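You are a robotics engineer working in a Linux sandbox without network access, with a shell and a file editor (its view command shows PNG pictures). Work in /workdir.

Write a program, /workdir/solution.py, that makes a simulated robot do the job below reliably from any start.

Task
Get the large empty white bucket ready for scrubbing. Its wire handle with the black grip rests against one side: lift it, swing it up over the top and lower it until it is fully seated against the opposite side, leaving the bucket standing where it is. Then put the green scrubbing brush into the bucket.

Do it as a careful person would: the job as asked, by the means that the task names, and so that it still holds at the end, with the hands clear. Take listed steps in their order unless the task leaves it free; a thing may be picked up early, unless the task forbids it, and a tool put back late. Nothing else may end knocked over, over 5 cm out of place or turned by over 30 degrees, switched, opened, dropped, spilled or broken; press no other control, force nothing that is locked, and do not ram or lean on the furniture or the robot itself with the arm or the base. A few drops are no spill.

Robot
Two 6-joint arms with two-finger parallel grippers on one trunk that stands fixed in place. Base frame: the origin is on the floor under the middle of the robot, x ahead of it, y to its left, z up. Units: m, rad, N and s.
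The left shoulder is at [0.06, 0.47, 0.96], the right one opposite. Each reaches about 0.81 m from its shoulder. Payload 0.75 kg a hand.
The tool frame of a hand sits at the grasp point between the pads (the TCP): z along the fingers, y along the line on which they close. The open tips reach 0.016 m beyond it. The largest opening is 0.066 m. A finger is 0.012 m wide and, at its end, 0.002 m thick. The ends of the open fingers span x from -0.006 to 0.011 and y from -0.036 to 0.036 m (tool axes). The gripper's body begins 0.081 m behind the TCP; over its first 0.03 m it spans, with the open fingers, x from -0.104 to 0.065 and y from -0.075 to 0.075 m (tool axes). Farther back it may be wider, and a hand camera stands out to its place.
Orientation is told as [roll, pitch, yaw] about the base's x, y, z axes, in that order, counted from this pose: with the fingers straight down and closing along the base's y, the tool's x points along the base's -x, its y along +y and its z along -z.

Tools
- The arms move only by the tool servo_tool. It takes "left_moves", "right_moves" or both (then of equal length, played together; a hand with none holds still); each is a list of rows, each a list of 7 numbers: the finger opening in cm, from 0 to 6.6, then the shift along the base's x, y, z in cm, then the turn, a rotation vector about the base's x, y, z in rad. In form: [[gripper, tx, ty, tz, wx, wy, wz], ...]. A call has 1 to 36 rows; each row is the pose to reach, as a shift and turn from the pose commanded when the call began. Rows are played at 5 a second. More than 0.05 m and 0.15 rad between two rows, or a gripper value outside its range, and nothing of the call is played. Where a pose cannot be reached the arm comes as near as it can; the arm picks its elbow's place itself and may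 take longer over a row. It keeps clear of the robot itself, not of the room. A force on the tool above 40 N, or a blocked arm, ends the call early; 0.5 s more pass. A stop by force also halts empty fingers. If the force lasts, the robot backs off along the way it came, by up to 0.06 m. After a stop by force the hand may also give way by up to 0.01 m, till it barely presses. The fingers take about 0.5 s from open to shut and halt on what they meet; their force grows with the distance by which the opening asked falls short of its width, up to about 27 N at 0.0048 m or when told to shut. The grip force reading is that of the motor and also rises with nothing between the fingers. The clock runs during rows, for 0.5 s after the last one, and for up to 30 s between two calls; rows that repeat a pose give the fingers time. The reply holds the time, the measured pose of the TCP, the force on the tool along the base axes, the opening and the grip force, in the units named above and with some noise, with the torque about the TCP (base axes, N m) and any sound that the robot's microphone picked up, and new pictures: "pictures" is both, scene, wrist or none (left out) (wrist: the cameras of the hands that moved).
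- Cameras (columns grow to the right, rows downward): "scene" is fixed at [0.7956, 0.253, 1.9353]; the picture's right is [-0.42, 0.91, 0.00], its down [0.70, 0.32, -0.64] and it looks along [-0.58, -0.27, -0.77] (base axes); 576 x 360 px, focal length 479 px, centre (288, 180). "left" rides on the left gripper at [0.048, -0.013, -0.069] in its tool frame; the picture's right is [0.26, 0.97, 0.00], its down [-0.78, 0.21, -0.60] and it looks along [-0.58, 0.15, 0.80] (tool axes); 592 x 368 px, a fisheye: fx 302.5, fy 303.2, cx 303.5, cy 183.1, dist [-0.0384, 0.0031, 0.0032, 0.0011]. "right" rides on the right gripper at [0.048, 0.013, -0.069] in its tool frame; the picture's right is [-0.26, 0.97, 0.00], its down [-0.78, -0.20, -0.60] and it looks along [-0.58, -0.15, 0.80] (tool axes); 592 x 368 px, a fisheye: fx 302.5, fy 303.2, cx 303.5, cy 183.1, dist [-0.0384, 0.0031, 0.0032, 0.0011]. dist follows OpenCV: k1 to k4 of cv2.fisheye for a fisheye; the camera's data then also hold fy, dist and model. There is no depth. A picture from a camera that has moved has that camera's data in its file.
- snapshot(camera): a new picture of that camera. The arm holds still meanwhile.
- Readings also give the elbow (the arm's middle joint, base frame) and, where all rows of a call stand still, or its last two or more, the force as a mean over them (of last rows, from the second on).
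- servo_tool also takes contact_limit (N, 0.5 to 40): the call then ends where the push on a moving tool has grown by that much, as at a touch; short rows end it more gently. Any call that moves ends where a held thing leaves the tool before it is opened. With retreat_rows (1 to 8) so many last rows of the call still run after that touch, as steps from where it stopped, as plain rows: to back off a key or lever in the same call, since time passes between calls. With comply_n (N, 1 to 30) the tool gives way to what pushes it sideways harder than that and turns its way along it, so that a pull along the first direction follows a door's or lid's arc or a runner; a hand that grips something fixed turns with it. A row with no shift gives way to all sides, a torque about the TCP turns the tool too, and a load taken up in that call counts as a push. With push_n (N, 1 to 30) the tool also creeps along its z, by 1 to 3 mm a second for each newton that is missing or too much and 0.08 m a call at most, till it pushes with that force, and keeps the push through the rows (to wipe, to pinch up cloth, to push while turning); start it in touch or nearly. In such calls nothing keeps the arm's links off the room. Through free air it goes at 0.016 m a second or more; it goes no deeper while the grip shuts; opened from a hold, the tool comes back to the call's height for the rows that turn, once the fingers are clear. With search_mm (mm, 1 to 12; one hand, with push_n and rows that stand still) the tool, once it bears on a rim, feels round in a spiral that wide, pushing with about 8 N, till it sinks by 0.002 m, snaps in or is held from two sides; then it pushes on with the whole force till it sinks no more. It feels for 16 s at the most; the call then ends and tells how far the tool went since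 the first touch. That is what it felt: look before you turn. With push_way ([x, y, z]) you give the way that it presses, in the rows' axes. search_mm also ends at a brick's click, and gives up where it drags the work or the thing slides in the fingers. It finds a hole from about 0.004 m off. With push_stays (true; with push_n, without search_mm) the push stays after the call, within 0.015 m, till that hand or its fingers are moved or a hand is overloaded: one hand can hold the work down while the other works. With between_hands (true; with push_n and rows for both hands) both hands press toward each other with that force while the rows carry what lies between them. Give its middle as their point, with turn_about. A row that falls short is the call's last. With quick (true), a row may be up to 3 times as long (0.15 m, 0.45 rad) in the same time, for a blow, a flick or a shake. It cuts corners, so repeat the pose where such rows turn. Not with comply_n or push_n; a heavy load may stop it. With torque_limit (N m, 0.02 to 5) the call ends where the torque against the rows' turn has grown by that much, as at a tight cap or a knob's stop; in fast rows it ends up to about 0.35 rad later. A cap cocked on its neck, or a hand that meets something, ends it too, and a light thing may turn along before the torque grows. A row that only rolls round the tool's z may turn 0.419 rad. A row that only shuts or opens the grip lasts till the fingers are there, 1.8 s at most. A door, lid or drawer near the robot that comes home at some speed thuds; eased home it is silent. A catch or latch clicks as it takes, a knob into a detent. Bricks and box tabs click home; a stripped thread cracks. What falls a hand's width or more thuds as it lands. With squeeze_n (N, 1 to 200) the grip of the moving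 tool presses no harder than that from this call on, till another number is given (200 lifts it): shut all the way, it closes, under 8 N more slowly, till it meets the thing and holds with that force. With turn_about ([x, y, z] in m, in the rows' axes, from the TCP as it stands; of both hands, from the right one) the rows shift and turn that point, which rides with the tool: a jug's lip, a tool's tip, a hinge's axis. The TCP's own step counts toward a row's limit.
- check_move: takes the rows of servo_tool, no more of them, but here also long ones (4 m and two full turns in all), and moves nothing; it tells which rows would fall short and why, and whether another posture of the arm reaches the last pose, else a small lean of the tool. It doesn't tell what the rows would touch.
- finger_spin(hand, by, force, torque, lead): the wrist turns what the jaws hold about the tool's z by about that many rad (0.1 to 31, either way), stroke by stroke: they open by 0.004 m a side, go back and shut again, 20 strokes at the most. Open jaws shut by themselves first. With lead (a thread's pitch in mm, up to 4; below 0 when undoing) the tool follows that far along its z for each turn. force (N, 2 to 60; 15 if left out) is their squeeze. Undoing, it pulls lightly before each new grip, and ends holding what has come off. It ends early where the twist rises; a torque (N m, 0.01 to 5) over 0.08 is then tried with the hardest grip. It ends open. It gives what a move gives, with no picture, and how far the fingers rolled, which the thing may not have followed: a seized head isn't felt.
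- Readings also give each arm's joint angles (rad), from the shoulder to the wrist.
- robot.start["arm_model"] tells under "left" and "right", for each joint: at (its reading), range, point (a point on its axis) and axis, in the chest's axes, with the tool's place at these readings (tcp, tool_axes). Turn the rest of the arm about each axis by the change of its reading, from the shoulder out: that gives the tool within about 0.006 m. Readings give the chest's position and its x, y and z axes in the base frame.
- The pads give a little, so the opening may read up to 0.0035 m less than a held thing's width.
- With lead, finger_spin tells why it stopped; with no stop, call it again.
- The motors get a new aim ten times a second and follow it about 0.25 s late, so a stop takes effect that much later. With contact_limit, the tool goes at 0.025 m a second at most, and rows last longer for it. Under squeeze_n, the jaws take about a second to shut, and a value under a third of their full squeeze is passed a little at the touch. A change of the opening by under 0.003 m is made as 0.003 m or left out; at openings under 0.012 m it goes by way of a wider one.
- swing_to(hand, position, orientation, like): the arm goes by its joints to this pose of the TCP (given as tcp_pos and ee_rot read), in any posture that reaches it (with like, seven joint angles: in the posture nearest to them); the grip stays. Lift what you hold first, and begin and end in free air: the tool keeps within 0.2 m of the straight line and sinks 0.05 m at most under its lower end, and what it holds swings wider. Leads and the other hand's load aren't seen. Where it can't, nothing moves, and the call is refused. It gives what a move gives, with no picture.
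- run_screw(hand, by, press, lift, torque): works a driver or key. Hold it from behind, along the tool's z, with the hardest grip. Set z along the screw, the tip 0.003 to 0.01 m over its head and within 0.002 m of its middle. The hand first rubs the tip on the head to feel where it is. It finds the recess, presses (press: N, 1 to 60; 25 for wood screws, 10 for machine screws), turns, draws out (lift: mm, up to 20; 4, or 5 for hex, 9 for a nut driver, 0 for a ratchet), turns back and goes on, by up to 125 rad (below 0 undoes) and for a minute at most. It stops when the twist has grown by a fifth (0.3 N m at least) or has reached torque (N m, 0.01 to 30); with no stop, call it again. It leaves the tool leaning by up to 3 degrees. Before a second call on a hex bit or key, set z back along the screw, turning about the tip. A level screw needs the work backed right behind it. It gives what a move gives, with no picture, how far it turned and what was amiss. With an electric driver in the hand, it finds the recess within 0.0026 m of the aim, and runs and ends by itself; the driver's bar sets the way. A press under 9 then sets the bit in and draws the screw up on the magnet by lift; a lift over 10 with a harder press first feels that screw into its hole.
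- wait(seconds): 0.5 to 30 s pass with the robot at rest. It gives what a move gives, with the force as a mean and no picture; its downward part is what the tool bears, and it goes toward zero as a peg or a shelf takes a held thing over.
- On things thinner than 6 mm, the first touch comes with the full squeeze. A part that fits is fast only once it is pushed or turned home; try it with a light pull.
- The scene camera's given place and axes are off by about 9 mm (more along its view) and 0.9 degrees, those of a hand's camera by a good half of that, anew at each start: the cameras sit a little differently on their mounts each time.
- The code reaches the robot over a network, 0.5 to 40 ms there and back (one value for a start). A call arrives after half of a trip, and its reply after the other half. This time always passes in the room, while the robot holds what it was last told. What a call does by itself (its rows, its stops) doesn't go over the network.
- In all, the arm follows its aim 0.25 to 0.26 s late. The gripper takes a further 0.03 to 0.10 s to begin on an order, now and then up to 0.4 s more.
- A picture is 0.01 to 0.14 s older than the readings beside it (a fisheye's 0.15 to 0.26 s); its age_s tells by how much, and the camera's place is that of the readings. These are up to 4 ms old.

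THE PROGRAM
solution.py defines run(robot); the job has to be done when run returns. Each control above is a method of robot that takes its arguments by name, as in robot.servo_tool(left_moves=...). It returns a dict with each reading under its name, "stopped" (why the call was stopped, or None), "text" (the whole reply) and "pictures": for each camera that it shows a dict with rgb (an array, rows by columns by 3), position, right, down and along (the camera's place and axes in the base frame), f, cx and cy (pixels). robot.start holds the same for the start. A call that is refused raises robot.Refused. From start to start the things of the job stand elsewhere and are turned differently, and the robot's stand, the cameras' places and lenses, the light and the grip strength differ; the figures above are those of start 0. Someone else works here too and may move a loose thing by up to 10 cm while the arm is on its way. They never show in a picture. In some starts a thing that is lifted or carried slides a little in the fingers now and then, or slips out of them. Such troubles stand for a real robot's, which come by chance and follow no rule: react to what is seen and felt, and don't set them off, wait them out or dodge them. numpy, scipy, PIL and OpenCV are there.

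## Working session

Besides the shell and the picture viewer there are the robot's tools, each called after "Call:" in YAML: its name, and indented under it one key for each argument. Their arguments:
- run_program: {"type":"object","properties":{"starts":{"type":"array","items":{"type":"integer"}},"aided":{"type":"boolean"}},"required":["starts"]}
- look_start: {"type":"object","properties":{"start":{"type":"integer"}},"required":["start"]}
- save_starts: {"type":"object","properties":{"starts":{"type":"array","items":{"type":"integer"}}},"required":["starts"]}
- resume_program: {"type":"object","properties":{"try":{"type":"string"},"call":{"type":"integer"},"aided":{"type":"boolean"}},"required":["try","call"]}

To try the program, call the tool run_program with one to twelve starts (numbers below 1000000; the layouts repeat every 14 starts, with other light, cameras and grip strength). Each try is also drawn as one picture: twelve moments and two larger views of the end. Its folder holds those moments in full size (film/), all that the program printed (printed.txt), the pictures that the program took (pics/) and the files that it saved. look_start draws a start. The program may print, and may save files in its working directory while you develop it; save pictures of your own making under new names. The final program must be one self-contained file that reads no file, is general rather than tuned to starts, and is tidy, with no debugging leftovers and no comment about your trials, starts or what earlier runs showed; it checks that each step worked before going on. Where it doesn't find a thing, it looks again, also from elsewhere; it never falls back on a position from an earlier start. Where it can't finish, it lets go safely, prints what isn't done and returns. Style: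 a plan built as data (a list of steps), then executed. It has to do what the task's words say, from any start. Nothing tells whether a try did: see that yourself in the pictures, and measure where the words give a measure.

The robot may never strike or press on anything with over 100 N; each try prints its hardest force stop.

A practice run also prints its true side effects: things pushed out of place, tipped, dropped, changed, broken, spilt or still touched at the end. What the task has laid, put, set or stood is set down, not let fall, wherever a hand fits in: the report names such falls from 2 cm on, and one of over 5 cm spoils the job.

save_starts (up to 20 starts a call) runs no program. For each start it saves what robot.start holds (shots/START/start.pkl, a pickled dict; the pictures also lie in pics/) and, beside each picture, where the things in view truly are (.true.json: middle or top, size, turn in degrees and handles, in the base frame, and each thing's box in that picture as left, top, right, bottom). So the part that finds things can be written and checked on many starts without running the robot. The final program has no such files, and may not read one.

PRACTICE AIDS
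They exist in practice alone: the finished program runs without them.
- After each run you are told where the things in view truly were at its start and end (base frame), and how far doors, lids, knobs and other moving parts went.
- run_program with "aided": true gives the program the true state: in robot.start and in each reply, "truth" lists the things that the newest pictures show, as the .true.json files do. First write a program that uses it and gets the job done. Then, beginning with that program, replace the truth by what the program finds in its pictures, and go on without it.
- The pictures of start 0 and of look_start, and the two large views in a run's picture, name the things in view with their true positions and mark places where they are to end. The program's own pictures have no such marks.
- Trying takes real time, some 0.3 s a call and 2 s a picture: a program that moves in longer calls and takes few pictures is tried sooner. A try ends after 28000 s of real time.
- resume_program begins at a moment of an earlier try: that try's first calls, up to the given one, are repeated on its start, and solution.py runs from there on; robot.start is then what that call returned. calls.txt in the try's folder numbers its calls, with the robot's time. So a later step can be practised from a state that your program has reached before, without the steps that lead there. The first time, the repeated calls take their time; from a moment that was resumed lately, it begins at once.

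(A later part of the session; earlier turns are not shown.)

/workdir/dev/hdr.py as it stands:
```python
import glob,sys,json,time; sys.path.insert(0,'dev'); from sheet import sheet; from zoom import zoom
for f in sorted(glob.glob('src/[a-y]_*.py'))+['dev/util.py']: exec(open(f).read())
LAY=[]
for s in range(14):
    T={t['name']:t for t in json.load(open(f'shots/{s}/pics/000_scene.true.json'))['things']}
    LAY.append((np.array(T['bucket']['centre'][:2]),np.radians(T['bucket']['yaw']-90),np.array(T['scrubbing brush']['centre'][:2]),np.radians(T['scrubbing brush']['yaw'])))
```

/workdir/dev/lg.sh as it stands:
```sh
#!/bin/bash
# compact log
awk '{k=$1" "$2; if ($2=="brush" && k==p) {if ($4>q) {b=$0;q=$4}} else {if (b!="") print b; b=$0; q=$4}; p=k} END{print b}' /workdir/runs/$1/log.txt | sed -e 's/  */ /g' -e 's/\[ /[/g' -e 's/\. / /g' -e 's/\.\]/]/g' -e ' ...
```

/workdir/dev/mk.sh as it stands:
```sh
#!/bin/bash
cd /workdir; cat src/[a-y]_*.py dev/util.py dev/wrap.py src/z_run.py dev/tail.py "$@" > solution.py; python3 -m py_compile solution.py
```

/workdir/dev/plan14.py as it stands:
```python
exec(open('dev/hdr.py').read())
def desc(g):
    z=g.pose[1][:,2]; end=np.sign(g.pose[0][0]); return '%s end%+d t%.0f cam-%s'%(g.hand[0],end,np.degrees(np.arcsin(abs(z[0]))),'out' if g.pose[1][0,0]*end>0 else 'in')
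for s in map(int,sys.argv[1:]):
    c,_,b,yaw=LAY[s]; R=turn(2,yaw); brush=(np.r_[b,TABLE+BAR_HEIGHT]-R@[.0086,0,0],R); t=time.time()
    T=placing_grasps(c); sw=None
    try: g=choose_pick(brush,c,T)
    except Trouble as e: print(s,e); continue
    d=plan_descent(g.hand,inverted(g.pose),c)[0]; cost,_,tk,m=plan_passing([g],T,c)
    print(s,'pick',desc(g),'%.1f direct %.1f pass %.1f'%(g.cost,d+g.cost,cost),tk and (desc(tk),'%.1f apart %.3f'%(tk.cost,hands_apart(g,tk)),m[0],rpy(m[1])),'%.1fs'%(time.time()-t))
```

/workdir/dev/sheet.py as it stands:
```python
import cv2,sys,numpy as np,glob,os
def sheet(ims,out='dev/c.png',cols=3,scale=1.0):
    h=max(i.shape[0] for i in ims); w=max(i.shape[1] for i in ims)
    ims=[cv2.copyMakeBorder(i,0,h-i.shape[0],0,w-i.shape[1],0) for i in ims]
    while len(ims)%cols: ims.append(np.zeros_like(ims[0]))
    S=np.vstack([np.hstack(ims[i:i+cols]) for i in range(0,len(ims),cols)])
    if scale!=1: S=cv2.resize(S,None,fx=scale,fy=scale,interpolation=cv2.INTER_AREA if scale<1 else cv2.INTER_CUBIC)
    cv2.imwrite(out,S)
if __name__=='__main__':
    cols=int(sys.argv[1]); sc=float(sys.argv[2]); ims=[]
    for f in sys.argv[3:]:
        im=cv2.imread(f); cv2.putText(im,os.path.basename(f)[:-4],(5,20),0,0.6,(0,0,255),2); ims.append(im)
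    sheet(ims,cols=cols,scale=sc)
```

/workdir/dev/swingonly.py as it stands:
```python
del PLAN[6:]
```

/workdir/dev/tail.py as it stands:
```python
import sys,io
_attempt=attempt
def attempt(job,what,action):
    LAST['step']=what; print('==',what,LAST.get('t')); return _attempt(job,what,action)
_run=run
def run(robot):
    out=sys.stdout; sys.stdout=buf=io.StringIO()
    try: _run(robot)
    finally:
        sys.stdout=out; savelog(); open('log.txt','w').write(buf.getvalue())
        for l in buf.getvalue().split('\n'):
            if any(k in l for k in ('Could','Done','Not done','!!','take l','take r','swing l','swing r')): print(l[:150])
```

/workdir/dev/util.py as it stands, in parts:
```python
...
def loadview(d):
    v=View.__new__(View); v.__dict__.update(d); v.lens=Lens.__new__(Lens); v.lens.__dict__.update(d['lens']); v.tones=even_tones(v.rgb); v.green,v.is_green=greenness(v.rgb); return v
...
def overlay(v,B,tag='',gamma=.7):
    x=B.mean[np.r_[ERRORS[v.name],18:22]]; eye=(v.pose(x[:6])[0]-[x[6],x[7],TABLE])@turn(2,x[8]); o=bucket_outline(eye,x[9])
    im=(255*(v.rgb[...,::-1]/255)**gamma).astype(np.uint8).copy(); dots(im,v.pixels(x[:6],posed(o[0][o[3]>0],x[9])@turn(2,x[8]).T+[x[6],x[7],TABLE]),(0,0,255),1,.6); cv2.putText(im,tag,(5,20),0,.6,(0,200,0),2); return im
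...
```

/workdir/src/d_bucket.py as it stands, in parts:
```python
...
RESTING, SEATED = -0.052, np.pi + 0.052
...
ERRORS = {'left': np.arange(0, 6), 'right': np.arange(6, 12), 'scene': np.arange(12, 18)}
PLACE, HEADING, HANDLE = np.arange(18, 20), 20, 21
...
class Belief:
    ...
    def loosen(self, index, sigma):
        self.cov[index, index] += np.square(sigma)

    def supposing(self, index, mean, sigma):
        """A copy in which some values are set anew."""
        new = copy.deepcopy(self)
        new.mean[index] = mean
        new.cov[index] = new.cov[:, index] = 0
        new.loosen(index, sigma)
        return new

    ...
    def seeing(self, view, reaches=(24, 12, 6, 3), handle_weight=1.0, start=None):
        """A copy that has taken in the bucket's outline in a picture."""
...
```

View /workdir/dev/c.png

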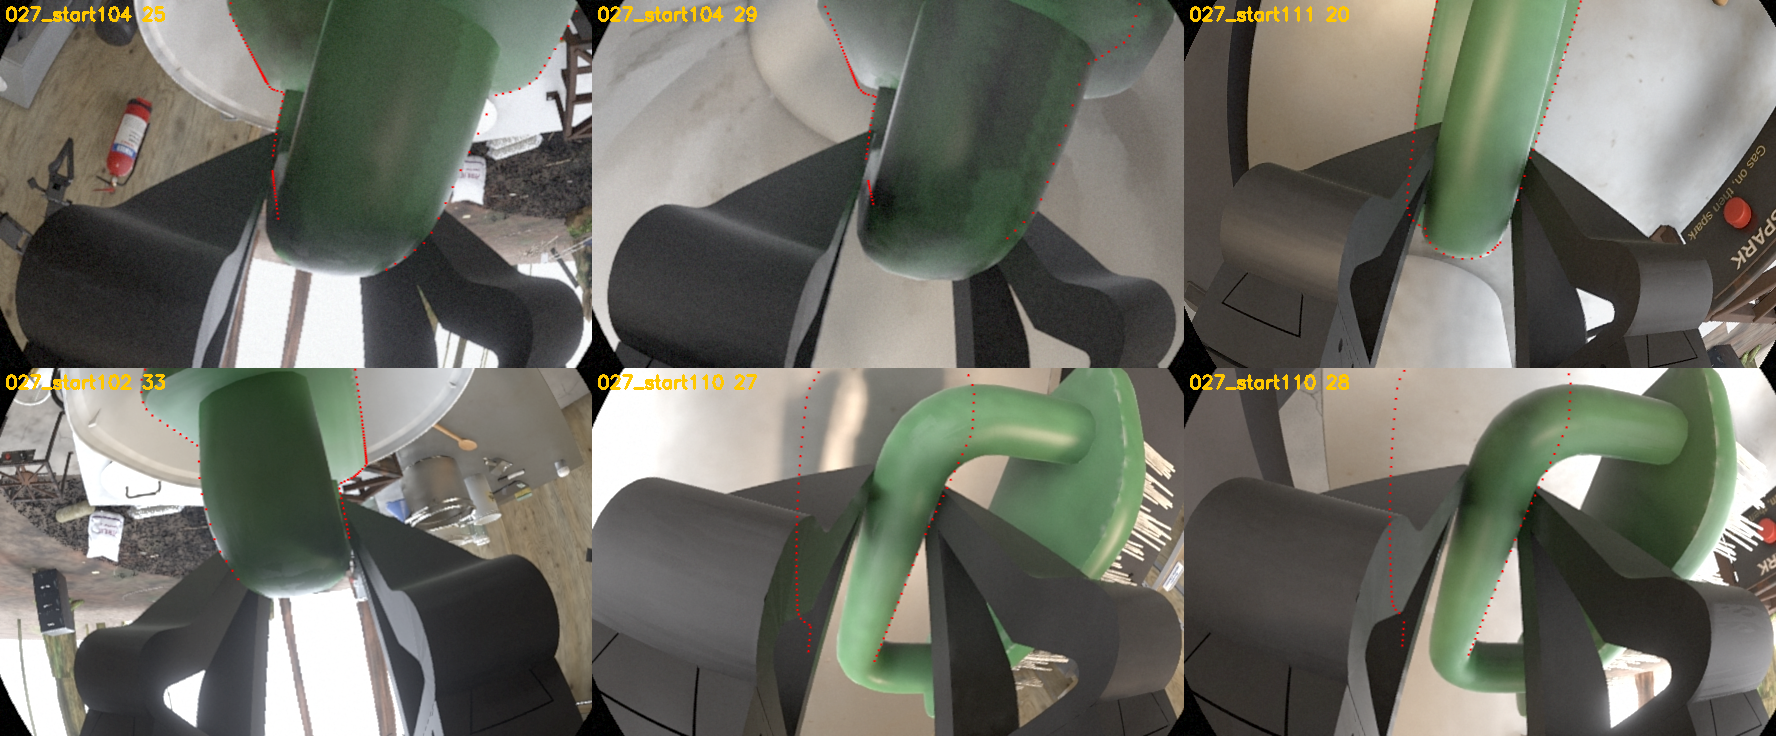

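```bash
cd /workdir && dev/mk.sh dev/swingonly.py && python3 dev/plan14.py 0 1 2 3 4 5 6 7 8 9 10 11 12 13
```

```text
0 pick l end-1 t58 cam-in 0.8 direct inf pass 3.8 ('r end+1 t15 cam-out', '1.2 apart 0.016', array([0.39, 0.1 , 1.  ]), array([  46.,   23., -113.])) 8.0s
1 pick l end-1 t58 cam-in 0.5 direct inf pass 3.7 ('r end+1 t15 cam-out', '1.2 apart 0.016', array([0.39, 0.15, 1.  ]), array([ 69.,   0., -90.])) 7.7s
2 pick l end-1 t0 cam-in 0.1 direct 2.6 pass 8.3 ('r end+1 t58 cam-out', '5.5 apart 0.015', array([0.39, 0.1 , 1.24]), array([ 46.,   0., -90.])) 13.3s
3 pick l end-1 t45 cam-in 0.3 direct inf pass 5.3 ('r end+1 t30 cam-out', '2.7 apart 0.028', array([0.39, 0.2 , 1.  ]), array([ 69.,   0., -90.])) 8.2s
4 pick l end+1 t58 cam-out 0.5 direct inf pass 5.1 ('r end-1 t30 cam-out', '2.7 apart 0.027', array([0.39, 0.15, 1.  ]), array([-46., -23.,  68.])) 8.0s
5 pick l end+1 t58 cam-in 0.6 direct inf pass 4.8 ('r end-1 t15 cam-out', '1.9 apart 0.016', array([0.345, 0.2  , 1.   ]), array([-46., -23.,  90.])) 7.4s
6 pick l end+1 t30 cam-in 0.3 direct 7.1 pass 6.3 ('r end-1 t45 cam-out', '3.6 apart 0.027', array([0.435, 0.   , 1.24 ]), array([-46.,   0.,  90.])) 11.6s
7 pick l end+1 t45 cam-in 0.3 direct inf pass 5.0 ('r end-1 t30 cam-out', '2.4 apart 0.028', array([0.345, 0.2  , 1.   ]), array([-46., -23.,  68.])) 8.1s
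8 pick l end-1 t58 cam-in 0.9 direct inf pass 5.9 ('r end+1 t30 cam-out', '2.8 apart 0.027', array([0.39, 0.2 , 1.  ]), array([ 69.,   0., -90.])) 7.3s
9 pick l end-1 t58 cam-out 0.3 direct inf pass 7.9 ('r end+1 t15 cam-in', '5.5 apart 0.028', array([0.345, 0.15 , 1.   ]), array([  46.,   23., -113.])) 6.7s
10 pick l end-1 t0 cam-in 0.0 direct 5.6 pass 7.8 ('r end+1 t58 cam-out', '5.2 apart 0.015', array([0.39, 0.1 , 1.24]), array([ 46.,   0., -90.])) 12.4s
11 pick l end-1 t58 cam-in 0.9 direct 7.6 pass 4.9 ('r end+1 t15 cam-out', '1.4 apart 0.016', array([0.39, 0.05, 1.24]), array([ 46.,  23., -67.])) 10.3s
12 pick l end+1 t45 cam-in 0.2 direct inf pass 4.9 ('r end-1 t30 cam-out', '2.7 apart 0.028', array([0.345, 0.2  , 1.   ]), array([-23., -23.,  68.])) 7.8s
13 pick l end+1 t15 cam-in 0.1 direct 6.0 pass 7.5 ('r end-1 t58 cam-out', '5.1 apart 0.028', array([0.435, 0.05 , 1.24 ]), array([-46.,   0.,  68.])) 11.2s
```

Call:
run_program:
  starts: [14,15,104,107,108,2,18,19,27,25]
  aided: true

```text
start 14: the program ran to its end; ended at 79 s after 56 calls; force stops 0; side effects: none; picture: runs/029_start14/film.png
truly, at the start (base frame, m): bucket handle middle [0.325, -0.165, 1.098], turned to 93.0 degrees (shut 93.0, open -93.0); scrubbing brush middle [0.365, 0.089, 0.902], turned -65.0 degrees; bucket middle [0.458, -0.17, 0.992], turned -92.0 degrees; wooden spoon middle [0.481, 0.48, 0.868], turned 88.0 degrees
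truly, at the end (base frame, m): bucket handle middle [0.591, -0.175, 1.098], turned to -93.0 degrees (shut 93.0, open -93.0); scrubbing brush middle [0.365, 0.089, 0.902], turned -65.0 degrees; bucket middle [0.458, -0.17, 0.992], turned -92.0 degrees; wooden spoon middle [0.481, 0.48, 0.868], turned 88.0 degrees; small pot lid middle [0.94, -0.18, 0.889], turned -70.0 degrees
truly, parts that move: bucket handle turns from 93 (shut) to -93 (open) degrees: 93 at the start, -93 to 93 on the way, -93 at the end; bench burner knob turns from 0 (shut) to 160 (open) degrees: 0 at the start, 0 to 0 on the way, 0 at the end
   swing right 1 1 0.8 -0.45 0.8 [0.86, 0.8]
   swing right 1 1 0.6 -0.45 1.0 [0.86, 0.8]
Done: the handle is seated on the other side and the brush is in the bucket.

start 15: the program ran to its end; ended at 78 s after 56 calls; force stops 0; side effects: none; picture: runs/029_start15/film.png
truly, at the start (base frame, m): bucket handle middle [0.304, -0.146, 1.098], turned to 93.0 degrees (shut 93.0, open -93.0); scrubbing brush middle [0.505, 0.128, 0.902], turned 13.0 degrees; bucket middle [0.437, -0.142, 0.992], turned -88.0 degrees; wooden spoon middle [0.545, 0.426, 0.868], turned 88.0 degrees; bench burner knob middle [0.632, 0.278, 0.923], turned to 0.0 degrees (shut 0.0, open 160.0)
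truly, at the end (base frame, m): bucket handle middle [0.569, -0.139, 1.098], turned to -93.0 degrees (shut 93.0, open -93.0); scrubbing brush middle [0.505, 0.128, 0.902], turned 13.0 degrees; bucket middle [0.437, -0.143, 0.992], turned -88.0 degrees; wooden spoon middle [0.545, 0.426, 0.868], turned 88.0 degrees; bench burner knob middle [0.632, 0.278, 0.923], turned to 0.0 degrees (shut 0.0, open 160.0)
truly, parts that move: bucket handle turns from 93 (shut) to -93 (open) degrees: 93 at the start, -93 to 93 on the way, -93 at the end; bench burner knob turns from 0 (shut) to 160 (open) degrees: 0 at the start, 0 to 0 on the way, 0 at the end
   swing right 1 1 0.7 -0.45 0.8 [0.92, 0.92]
   swing right 1 1 0.7 -0.45 0.8 [0.92, 0.92]
Done: the handle is seated on the other side and the brush is in the bucket.

start 104: the program ran to its end; ended at 83 s after 54 calls; force stops 0; side effects: none; picture: runs/029_start104/film.png
truly, at the start (base frame, m): bucket handle middle [0.309, -0.046, 1.098], turned to 93.0 degrees (shut 93.0, open -93.0); scrubbing brush middle [0.38, 0.24, 0.902], turned 156.0 degrees; bucket middle [0.438, -0.015, 0.992], turned -77.0 degrees; wooden spoon middle [0.469, 0.63, 0.868], turned 88.0 degrees; bench burner knob middle [0.632, 0.428, 0.923], turned to 0.0 degrees (shut 0.0, open 160.0); bench burner spark button middle [0.634, 0.32, 0.923], slid to -0.0 (shut 0.0, open 0.006)
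truly, at the end (base frame, m): bucket handle middle [0.568, 0.016, 1.098], turned to -93.0 degrees (shut 93.0, open -93.0); scrubbing brush middle [0.38, 0.24, 0.902], turned 156.0 degrees; bucket middle [0.439, -0.014, 0.992], turned -77.0 degrees; bench burner knob middle [0.632, 0.428, 0.923], turned to 0.0 degrees (shut 0.0, open 160.0)
truly, parts that move: bucket handle turns from 93 (shut) to -93 (open) degrees: 93 at the start, -93 to 93 on the way, -93 at the end; bench burner knob turns from 0 (shut) to 160 (open) degrees: 0 at the start, 0 to 0 on the way, 0 at the end; bench burner spark button slides from 0 (shut) to 6 (open) mm: -0 at the start, -0 to -0 on the way, -0 at the end
   swing left -1 1 0.7 0.0 0.6 [0.88, 0.72]
   swing left -1 1 0.7 0.0 0.6 [0.88, 0.72]
Done: the handle is seated on the other side and the brush is in the bucket.

start 107: the program ran to its end; ended at 245 s after 139 calls; force stops 0; side effects: none; picture: runs/029_start107/film.png
truly, at the start (base frame, m): bucket handle middle [0.442, 0.078, 1.098], turned to 93.0 degrees (shut 93.0, open -93.0); scrubbing brush middle [0.494, 0.234, 0.902], turned -69.0 degrees; bucket middle [0.49, -0.046, 0.992], turned -159.0 degrees; wooden spoon middle [0.55, 0.58, 0.868], turned 88.0 degrees
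truly, at the end (base frame, m): bucket handle middle [0.433, 0.076, 1.098], turned to 93.0 degrees (shut 93.0, open -93.0); scrubbing brush middle [0.494, 0.234, 0.902], turned -69.0 degrees; bucket middle [0.486, -0.046, 0.992], turned -157.0 degrees; wooden spoon middle [0.55, 0.58, 0.868], turned 88.0 degrees
truly, parts that move: bucket handle turns from 93 (shut) to -93 (open) degrees: 93 at the start, 65.7 to 93 on the way, 93 at the end
   swing right 1 1 0.7 0.6 0.0 [0.93, 0.77]
   swing right 1 1 0.7 0.6 0.0 [0.93, 0.77]
Could not lift the handle: the bucket is not where it was.
   swing right 1 1 0.7 0.6 0.0 [0.93, 0.77]
   swing right 1 1 0.7 0.6 0.0 [0.93, 0.77]
Could not lift the handle: the bucket is not where it was.
   swing right 1 1 0.7 0.6 0.0 [0.93, 0.77]
   swing right 1 1 0.7 0.6 0.0 [0.93, 0.77]
Could not lift the handle: the bucket is not where it was.
   swing right 1 1 0.7 0.6 0.0 [0.93, 0.77]
   swing right 1 1 0.7 0.6 0.0 [0.93, 0.8]
Could not lift the handle: the bucket is not where it was.
   swing right 1 1 0.8 0.3 0.0 [0.93, 0.8]
   swing right 1 1 0.7 0.6 0.0 [0.93, 0.8]
Could not lift the handle: the bucket is not where it was.
Not done: lift the handle; swing the handle over the top; lower the handle till it is seated.

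start 108: the program ran to its end; ended at 84 s after 56 calls; force stops 0; side effects: none; picture: runs/029_start108/film.png
truly, at the start (base frame, m): bucket handle middle [0.287, -0.076, 1.098], turned to 93.0 degrees (shut 93.0, open -93.0); scrubbing brush middle [0.343, 0.272, 0.902], turned 152.0 degrees; bucket middle [0.405, -0.015, 0.992], turned -63.0 degrees; wooden spoon middle [0.452, 0.63, 0.868], turned 88.0 degrees; bench burner knob middle [0.632, 0.428, 0.923], turned to 0.0 degrees (shut 0.0, open 160.0); bench burner spark button middle [0.634, 0.32, 0.923], slid to -0.0 (shut 0.0, open 0.006)
truly, at the end (base frame, m): bucket handle middle [0.522, 0.047, 1.098], turned to -93.0 degrees (shut 93.0, open -93.0); scrubbing brush middle [0.343, 0.272, 0.902], turned 152.0 degrees; bucket middle [0.405, -0.014, 0.992], turned -63.0 degrees; bench burner knob middle [0.632, 0.428, 0.923], turned to 0.0 degrees (shut 0.0, open 160.0)
truly, parts that move: bucket handle turns from 93 (shut) to -93 (open) degrees: 93 at the start, -93 to 93 on the way, -93 at the end; bench burner knob turns from 0 (shut) to 160 (open) degrees: 0 at the start, 0 to 0 on the way, 0 at the end; bench burner spark button slides from 0 (shut) to 6 (open) mm: -0 at the start, -0 to -0 on the way, -0 at the end
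   swing left -1 1 0.7 0.0 0.15 [0.92, 0.74]
   swing left -1 1 0.7 0.0 0.15 [0.92, 0.74]
Done: the handle is seated on the other side and the brush is in the bucket.

start 2: the program ran to its end; ended at 87 s after 58 calls; force stops 0; side effects: none; picture: runs/029_start2/film.png
truly, at the start (base frame, m): bucket handle middle [0.245, 0.069, 1.098], turned to 93.0 degrees (shut 93.0, open -93.0); scrubbing brush middle [0.336, 0.31, 0.902], turned 152.0 degrees; bucket middle [0.372, 0.032, 0.992], turned -106.0 degrees; wooden spoon middle [0.472, 0.53, 0.868], turned 88.0 degrees; bench burner knob middle [0.632, 0.328, 0.923], turned to 0.0 degrees (shut 0.0, open 160.0)
truly, at the end (base frame, m): bucket handle middle [0.499, -0.006, 1.098], turned to -93.0 degrees (shut 93.0, open -93.0); scrubbing brush middle [0.336, 0.31, 0.902], turned 152.0 degrees; bucket middle [0.371, 0.03, 0.992], turned -106.0 degrees; wooden spoon middle [0.472, 0.53, 0.868], turned 88.0 degrees; bench burner knob middle [0.632, 0.328, 0.923], turned to 0.0 degrees (shut 0.0, open 160.0); bench burner spark button middle [0.634, 0.22, 0.923], slid to -0.0 (shut 0.0, open 0.006)
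truly, parts that move: bucket handle turns from 93 (shut) to -93 (open) degrees: 93 at the start, -93 to 93 on the way, -93 at the end; bench burner knob turns from 0 (shut) to 160 (open) degrees: 0 at the start, 0 to 0 on the way, 0 at the end; bench burner spark button slides from 0 (shut) to 6 (open) mm: -0 at the start, -0 to -0 on the way, -0 at the end
   swing right 1 1 0.7 0.0 0.15 [0.92, 0.79]
   swing right 1 1 0.7 0.0 0.3 [0.92, 0.79]
Done: the handle is seated on the other side and the brush is in the bucket.

start 18: the program ran to its end; ended at 98 s after 61 calls; force stops 0; side effects: none; picture: runs/029_start18/film.png
truly, at the start (base frame, m): bucket handle middle [0.425, 0.021, 1.098], turned to 93.0 degrees (shut 93.0, open -93.0); scrubbing brush middle [0.391, 0.277, 0.902], turned 71.0 degrees; bucket middle [0.482, -0.099, 0.992], turned -155.0 degrees
truly, at the end (base frame, m): bucket handle middle [0.539, -0.219, 1.098], turned to -93.0 degrees (shut 93.0, open -93.0); scrubbing brush middle [0.391, 0.277, 0.902], turned 71.0 degrees; bucket middle [0.481, -0.1, 0.992], turned -154.0 degrees; wooden spoon middle [0.645, 0.507, 0.868], turned 88.0 degrees
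truly, parts that move: bucket handle turns from 93 (shut) to -93 (open) degrees: 93 at the start, -93 to 93 on the way, -93 at the end
   swing right 1 1 0.6 0.45 0.0 [0.9, 0.89]
   swing right 1 1 0.7 0.15 0.0 [0.9, 0.89]
Done: the handle is seated on the other side and the brush is in the bucket.

start 19: the program ran to its end; ended at 79 s after 56 calls; force stops 0; side effects: none; picture: runs/029_start19/film.png
truly, at the start (base frame, m): bucket handle middle [0.32, -0.02, 1.098], turned to 93.0 degrees (shut 93.0, open -93.0); scrubbing brush middle [0.431, 0.307, 0.902], turned 177.0 degrees; bucket middle [0.437, -0.084, 0.992], turned -119.0 degrees; wooden spoon middle [0.545, 0.539, 0.868], turned 88.0 degrees; bench burner knob middle [0.632, 0.378, 0.923], turned to 0.0 degrees (shut 0.0, open 160.0)
truly, at the end (base frame, m): bucket handle middle [0.546, -0.154, 1.098], turned to -93.0 degrees (shut 93.0, open -93.0); scrubbing brush middle [0.431, 0.307, 0.902], turned 177.0 degrees; bucket middle [0.431, -0.087, 0.992], turned -120.0 degrees; wooden spoon middle [0.545, 0.539, 0.868], turned 88.0 degrees; bench burner knob middle [0.632, 0.378, 0.923], turned to 0.0 degrees (shut 0.0, open 160.0)
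truly, parts that move: bucket handle turns from 93 (shut) to -93 (open) degrees: 93 at the start, -93 to 93 on the way, -93 at the end; bench burner knob turns from 0 (shut) to 160 (open) degrees: 0 at the start, 0 to 0 on the way, 0 at the end
   swing right 1 1 0.5 0.0 0.3 [0.88, 0.76]
   swing right 1 1 0.6 0.0 0.15 [0.88, 0.76]
Done: the handle is seated on the other side and the brush is in the bucket.

start 27: the program ran to its end; ended at 90 s after 59 calls; force stops 0; side effects: none; picture: runs/029_start27/film.png
truly, at the start (base frame, m): bucket handle middle [0.399, -0.108, 1.098], turned to 93.0 degrees (shut 93.0, open -93.0); scrubbing brush middle [0.41, 0.336, 0.902], turned 101.0 degrees; bucket middle [0.46, 0.01, 0.992], turned -27.0 degrees; wooden spoon middle [0.545, 0.589, 0.868], turned 88.0 degrees; bench burner knob middle [0.632, 0.428, 0.923], turned to 0.0 degrees (shut 0.0, open 160.0); bench burner spark button middle [0.634, 0.32, 0.923], slid to -0.0 (shut 0.0, open 0.006)
truly, at the end (base frame, m): bucket handle middle [0.517, 0.13, 1.098], turned to -93.0 degrees (shut 93.0, open -93.0); scrubbing brush middle [0.41, 0.336, 0.902], turned 101.0 degrees; bucket middle [0.457, 0.011, 0.992], turned -26.0 degrees; bench burner spark button middle [0.634, 0.32, 0.923], slid to -0.0 (shut 0.0, open 0.006); bench burner knob middle [0.632, 0.428, 0.923], turned to 0.0 degrees (shut 0.0, open 160.0)
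truly, parts that move: bucket handle turns from 93 (shut) to -93 (open) degrees: 93 at the start, -93 to 93 on the way, -93 at the end; bench burner knob turns from 0 (shut) to 160 (open) degrees: 0 at the start, 0 to 0 on the way, 0 at the end; bench burner spark button slides from 0 (shut) to 6 (open) mm: -0 at the start, -0 to -0 on the way, -0 at the end
   swing left -1 1 0.6 0.6 0.0 [0.84, 0.63]
   swing left -1 1 0.8 0.3 0.0 [0.84, 0.63]
Done: the handle is seated on the other side and the brush is in the bucket.

start 25: the program ran to its end; ended at 87 s after 57 calls; force stops 0; side effects: none; picture: runs/029_start25/film.png
truly, at the start (base frame, m): bucket handle middle [0.251, -0.107, 1.098], turned to 93.0 degrees (shut 93.0, open -93.0); scrubbing brush middle [0.473, 0.309, 0.902], turned -29.0 degrees; bucket middle [0.381, -0.079, 0.992], turned -78.0 degrees; wooden spoon middle [0.505, 0.58, 0.868], turned 88.0 degrees; bench burner knob middle [0.632, 0.378, 0.923], turned to 0.0 degrees (shut 0.0, open 160.0)
truly, at the end (base frame, m): bucket handle middle [0.511, -0.051, 1.098], turned to -93.0 degrees (shut 93.0, open -93.0); scrubbing brush middle [0.473, 0.309, 0.902], turned -29.0 degrees; bucket middle [0.381, -0.078, 0.992], turned -78.0 degrees; bench burner spark button middle [0.634, 0.27, 0.923], slid to -0.0 (shut 0.0, open 0.006); bench burner knob middle [0.632, 0.378, 0.923], turned to 0.0 degrees (shut 0.0, open 160.0)
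truly, parts that move: bucket handle turns from 93 (shut) to -93 (open) degrees: 93 at the start, -93 to 93 on the way, -93 at the end; bench burner knob turns from 0 (shut) to 160 (open) degrees: 0 at the start, 0 to 0 on the way, 0 at the end; bench burner spark button slides from 0 (shut) to 6 (open) mm: -0 at the start, -0 to -0 on the way, -0 at the end
   swing left -1 1 0.7 0.0 0.6 [0.88, 0.77]
   swing left -1 1 0.7 0.0 0.45 [0.88, 0.77]
Done: the handle is seated on the other side and the brush is in the bucket.
```

```bash
cd /workdir && dev/lg.sh 029_start107 | cut -c1-150 | head -36; for s in 14 15 104 108 2 18 19 27 25; do dev/lg.sh 029_start$s | grep -A3 "lift the handle" | grep look | cut -c1-140; done; python3 dev/sheet.py 3 1 runs/029_start107/fit0{4,5,6}.jpg runs/029_start107/fit1{0,1,2}.jpg
```

```text
== get the arms ready None
== find the bucket 1.6
 orient q 0.53 lead 9
 orient q 0.59 lead 32
 2 found q 0.59 l [2 -12 -5 3 48 -14] > r 300.4 z 446.5 psi -0.05 [0.483 -0.04 ] 111 | psi -0.05 [0.49, -0.046] 111 t0
== reach for the handle 18.6
 swing right 1 1 0.7 0.6 0.0 [0.93, 0.77]
 3 look q 0.59 r [11 -13 5 35 -38 7] r 288.2 z 443.3 > r 297.9 z 440.3 psi -0.05 [0.491 -0.032] 111 | psi -0.05 [0.49, -0.046] 111 t0
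 swing right 1 1 0.7 0.6 0.0 [0.93, 0.77]
 4 look q 0.62 r [10 -16 -2 55 -40 -4] r 207.5 z 294.9 > r 209.2 z 295.0 psi -0.05 [0.492 -0.034] 112 | psi -0.05 [0.49, -0.046] 111 t0
== lift the handle 40.6
 5 look q 0.57 r [4 -8 7 28 -56 15] r 149.3 z 292.3 > r 144.5 z 289.5 psi -0.05 [0.491 -0.032] 112 | psi -0.05 [0.49, -0.046] 111 t0
 6 UNSEEN q 0.57 r [4 -8 7 28 -56 15] > r 134.4 z 287.0 psi -0.05 [0.491 -0.032] 112 | psi 0.42 [0.49, -0.046] 111 t0
Could not lift the handle: the bucket is not where it was.
== back off 61.1
== find the bucket 64.9
 recover q 0.59 lead 28 psi -0.05
 8 found q 0.59 r [5 -15 1 24 -27 19] > r 296.9 z 446.3 psi -0.05 [0.491 -0.04 ] 111 | psi -0.05 [0.489, -0.046] 112 t0
== reach for the handle 74.2
 swing right 1 1 0.7 0.6 0.0 [0.93, 0.77]
 9 look q 0.60 r [6 1 -3 12 -36 32] r 286.0 z 442.2 > r 285.6 z 438.9 psi -0.06 [0.497 -0.037] 110 | psi -0.05 [0.489, -0.046] 112 t0
 swing right 1 1 0.7 0.6 0.0 [0.93, 0.77]
10 look q 0.61 r [-1 -1 -7 38 -48 7] r 209.7 z 295.3 > r 201.5 z 291.2 psi -0.04 [0.492 -0.035] 112 | psi -0.05 [0.489, -0.046] 112 t0
== lift the handle 88.8
11 look q 0.57 r [-3 1 -1 28 -56 12] r 149.7 z 291.5 > r 148.3 z 291.4 psi -0.04 [0.493 -0.035] 112 | psi -0.05 [0.489, -0.046] 112 t0
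12 UNSEEN q 0.57 r [-3 1 -1 28 -56 12] > r 136.5 z 286.1 psi -0.04 [0.493 -0.035] 112 | psi 0.42 [0.489, -0.046] 112 t0
Could not lift the handle: the bucket is not where it was.
== back off 108.7
== find the bucket 112.3
 recover q 0.58 lead 35 psi -0.05
14 found q 0.58 r [3 -7 -10 28 -25 13] > r 302.2 z 447.8 psi -0.05 [0.491 -0.036] 111 | psi -0.05 [0.488, -0.046] 112 t0
== reach for the handle 121.9
 swing right 1 1 0.7 0.6 0.0 [0.93, 0.77]
15 look q 0.61 r [3 8 -15 16 -35 25] r 288.0 z 445.9 > r 287.9 z 443.5 psi -0.05 [0.496 -0.035] 111 | psi -0.05 [0.488, -0.046] 112 t0
 swing right 1 1 0.7 0.6 0.0 [0.93, 0.77]
16 look q 0.62 r [5 -4 -21 54 -39 -10] r 207.9 z 295.4 > r 204.8 z 295.6 psi -0.05 [0.492 -0.033] 113 | psi -0.05 [0.488, -0.046] 112 t0
 4 look q 0.67 r [11 12 -19 -4 -7 3] r 150.6 z 290.3 > r 153.5 z 292.3 psi -0.04 [0.462 -0.168] 178 | psi -0.05 [0.458, -0.17] 178 t0
 5 look q 0.57 r [8 8 -18 1 -7 -6] r 134.8 z 286.0 > r 136.1 z 286.5 psi 0.40 [0.462 -0.168] 177 | psi 0.39 [0.458, -0.17] 178 t0
 4 look q 0.69 r [-4 10 -18 46 40 -26] r 151.5 z 290.3 > r 151.0 z 291.9 psi -0.04 [0.433 -0.137] 181 | psi -0.05 [0.437, -0.142] 182 t0
 5 look q 0.64 r [-4 10 -17 43 38 -25] r 134.8 z 287.8 > r 135.1 z 288.1 psi 0.44 [0.433 -0.137] 182 | psi 0.43 [0.437, -0.142] 182 t0
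 4 look q 0.59 l [6 -3 3 -33 33 4] r 150.7 z 291.6 > r 148.8 z 295.8 psi -0.05 [0.435 -0.013] 194 | psi -0.05 [0.438, -0.015] 193 t0
 5 look q 0.62 l [5 -4 3 -33 34 6] r 134.5 z 285.7 > r 135.2 z 286.7 psi 0.44 [0.435 -0.013] 194 | psi 0.44 [0.438, -0.015] 193 t0
 4 look q 0.73 l [-17 0 1 11 -4 19] r 151.2 z 290.0 > r 150.7 z 290.1 psi -0.04 [0.399 -0.016] 207 | psi -0.05 [0.405, -0.015] 207 t0
 5 look q 0.71 l [-19 -2 0 7 2 22] r 135.5 z 284.8 > r 137.6 z 286.0 psi 0.43 [0.4 -0.016] 207 | psi 0.43 [0.405, -0.015] 207 t0
 4 look q 0.79 r [19 -1 -14 -13 -34 -5] r 149.7 z 290.4 > r 153.0 z 290.7 psi -0.05 [0.373 0.033] 165 | psi -0.05 [0.372, 0.032] 164 t0
 5 look q 0.69 r [21 -2 -13 -11 -32 -9] r 135.7 z 285.5 > r 136.6 z 285.7 psi 0.42 [0.374 0.033] 164 | psi 0.42 [0.372, 0.032] 164 t0
 5 look q 0.78 r [40 22 -21 -49 -113 13] r 149.7 z 290.4 > r 151.7 z 292.2 psi -0.05 [0.494 -0.081] 117 | psi -0.05 [0.482, -0.099] 115 t0
 6 look q 0.59 r [40 28 -33 -51 -95 8] r 134.8 z 285.7 > r 136.0 z 287.7 psi 0.43 [0.494 -0.085] 118 | psi 0.42 [0.482, -0.099] 115 t0
 4 look q 0.75 r [-2 -4 -3 32 20 -54] r 151.3 z 292.1 > r 148.1 z 290.8 psi -0.04 [0.427 -0.083] 152 | psi -0.05 [0.437, -0.084] 151 t0
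 5 look q 0.63 r [-1 -9 -3 38 23 -61] r 135.7 z 286.5 > r 136.8 z 287.0 psi 0.40 [0.428 -0.083] 151 | psi 0.40 [0.437, -0.084] 151 t0
 5 look q 0.61 l [-3 -6 2 25 -39 -41] r 151.4 z 293.9 > r 154.1 z 292.9 psi -0.06 [0.47 0.01] 243 | psi -0.05 [0.46, 0.01] 243 t0
 6 look q 0.63 l [-5 -10 4 22 -31 -49] r 136.1 z 284.2 > r 137.0 z 285.5 psi 0.46 [0.471 0.009] 243 | psi 0.44 [0.46, 0.01] 242 t0
 4 look q 0.64 l [-18 1 0 -6 -18 27] r 151.3 z 291.7 > r 152.8 z 291.5 psi -0.05 [0.377 -0.083] 191 | psi -0.05 [0.381, -0.079] 192 t0
 5 look q 0.65 l [-18 -0 3 -5 -22 26] r 135.8 z 286.9 > r 136.1 z 287.8 psi 0.45 [0.377 -0.084] 191 | psi 0.45 [0.381, -0.079] 192 t0
```

View /workdir/dev/c.png

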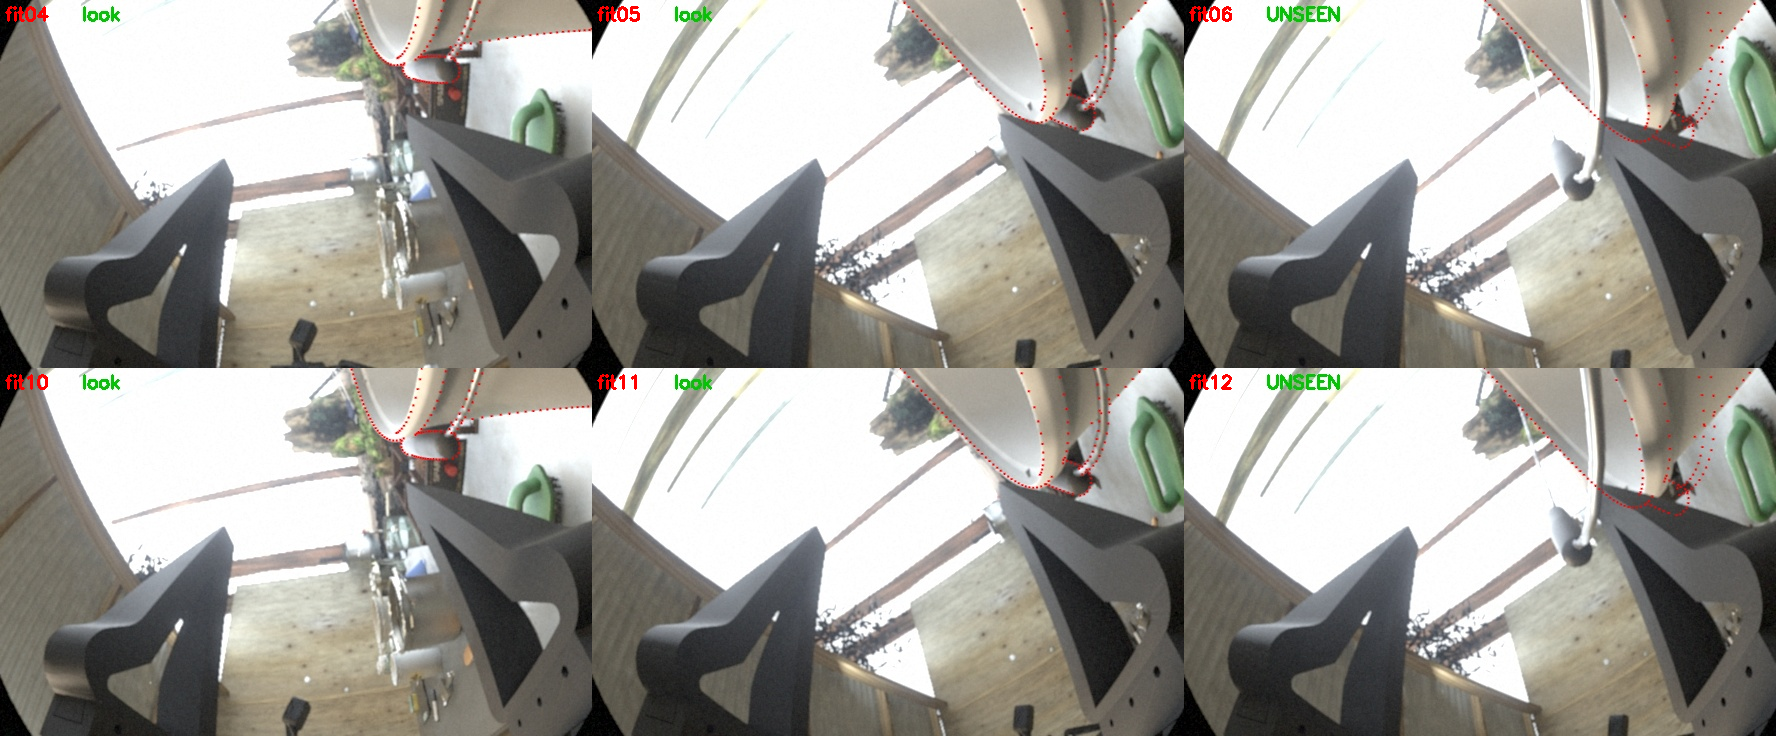

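```bash
cd /workdir && cat > dev/t.py <<'E'
exec(open('dev/hdr.py').read())
import pickle
L=pickle.load(open('runs/029_start107/log.pkl','rb')); ims=[]
for i in (6,12,18):
    v=loadview(L[i][0]); B=Belief(); B.__dict__.update(L[i][1])
    B.loosen(np.r_[PLACE, HEADING], [0.001, 0.001, 0.005])
    for ang in (RESTING,.44):
        G=B.supposing(HANDLE,ang,.08 if ang>0 else .01); S=G.seeing(v,(30,14,6,3))
        print(i,ang,'q %.2f s %.0f'%(S.quality,S.support),S.centre,np.degrees(S.mean[HEADING]),S.mean[HANDLE],S.mean[ERRORS['right']]*1000)
        ims.append(overlay(v,S,'%d %.3f'%(i,ang),1))
sheet([i[:260,300:] for i in ims[:4]],cols=2,scale=2.5)
E
python3 dev/t.py; grep -h " look " runs/02[6789]*/log.txt | awk '{print $4}' | sort | uniq -c | head -12
```

```text
6 -0.052 q 0.44 s 14 [ 0.49  -0.032] 111.77020801287846 -0.05265951290176228 [  3.421  -4.486   5.167  27.076 -56.131  18.643]
6 0.44 q 0.48 s 32 [ 0.49  -0.033] 111.68214454486613 0.4251291565413448 [  3.581  -4.471   4.576  28.122 -56.916  17.298]
12 -0.052 q 0.42 s 12 [ 0.492 -0.035] 111.91186142358089 -0.052208792787455806 [ -4.072   1.286  -2.804  28.305 -55.85   12.367]
12 0.44 q 0.46 s 27 [ 0.492 -0.035] 111.41973310038851 0.4275191805182817 [ -3.007  -2.392  -0.078  31.05  -55.891   7.001]
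18 -0.052 q 0.47 s 13 [ 0.493 -0.033] 111.79798343323158 -0.06459843900614629 [ -5.545   6.47  -12.243  31.486 -54.717  11.275]
18 0.44 q 0.46 s 30 [ 0.492 -0.034] 112.04106559772609 0.4139287217681397 [ -1.836  -1.042 -14.261  45.795 -47.556  -2.255]
      1 0.47
      1 0.48
      5 0.50
      5 0.51
      8 0.52
     10 0.53
     15 0.54
     13 0.55
     20 0.56
     29 0.57
     19 0.58
     21 0.59
```

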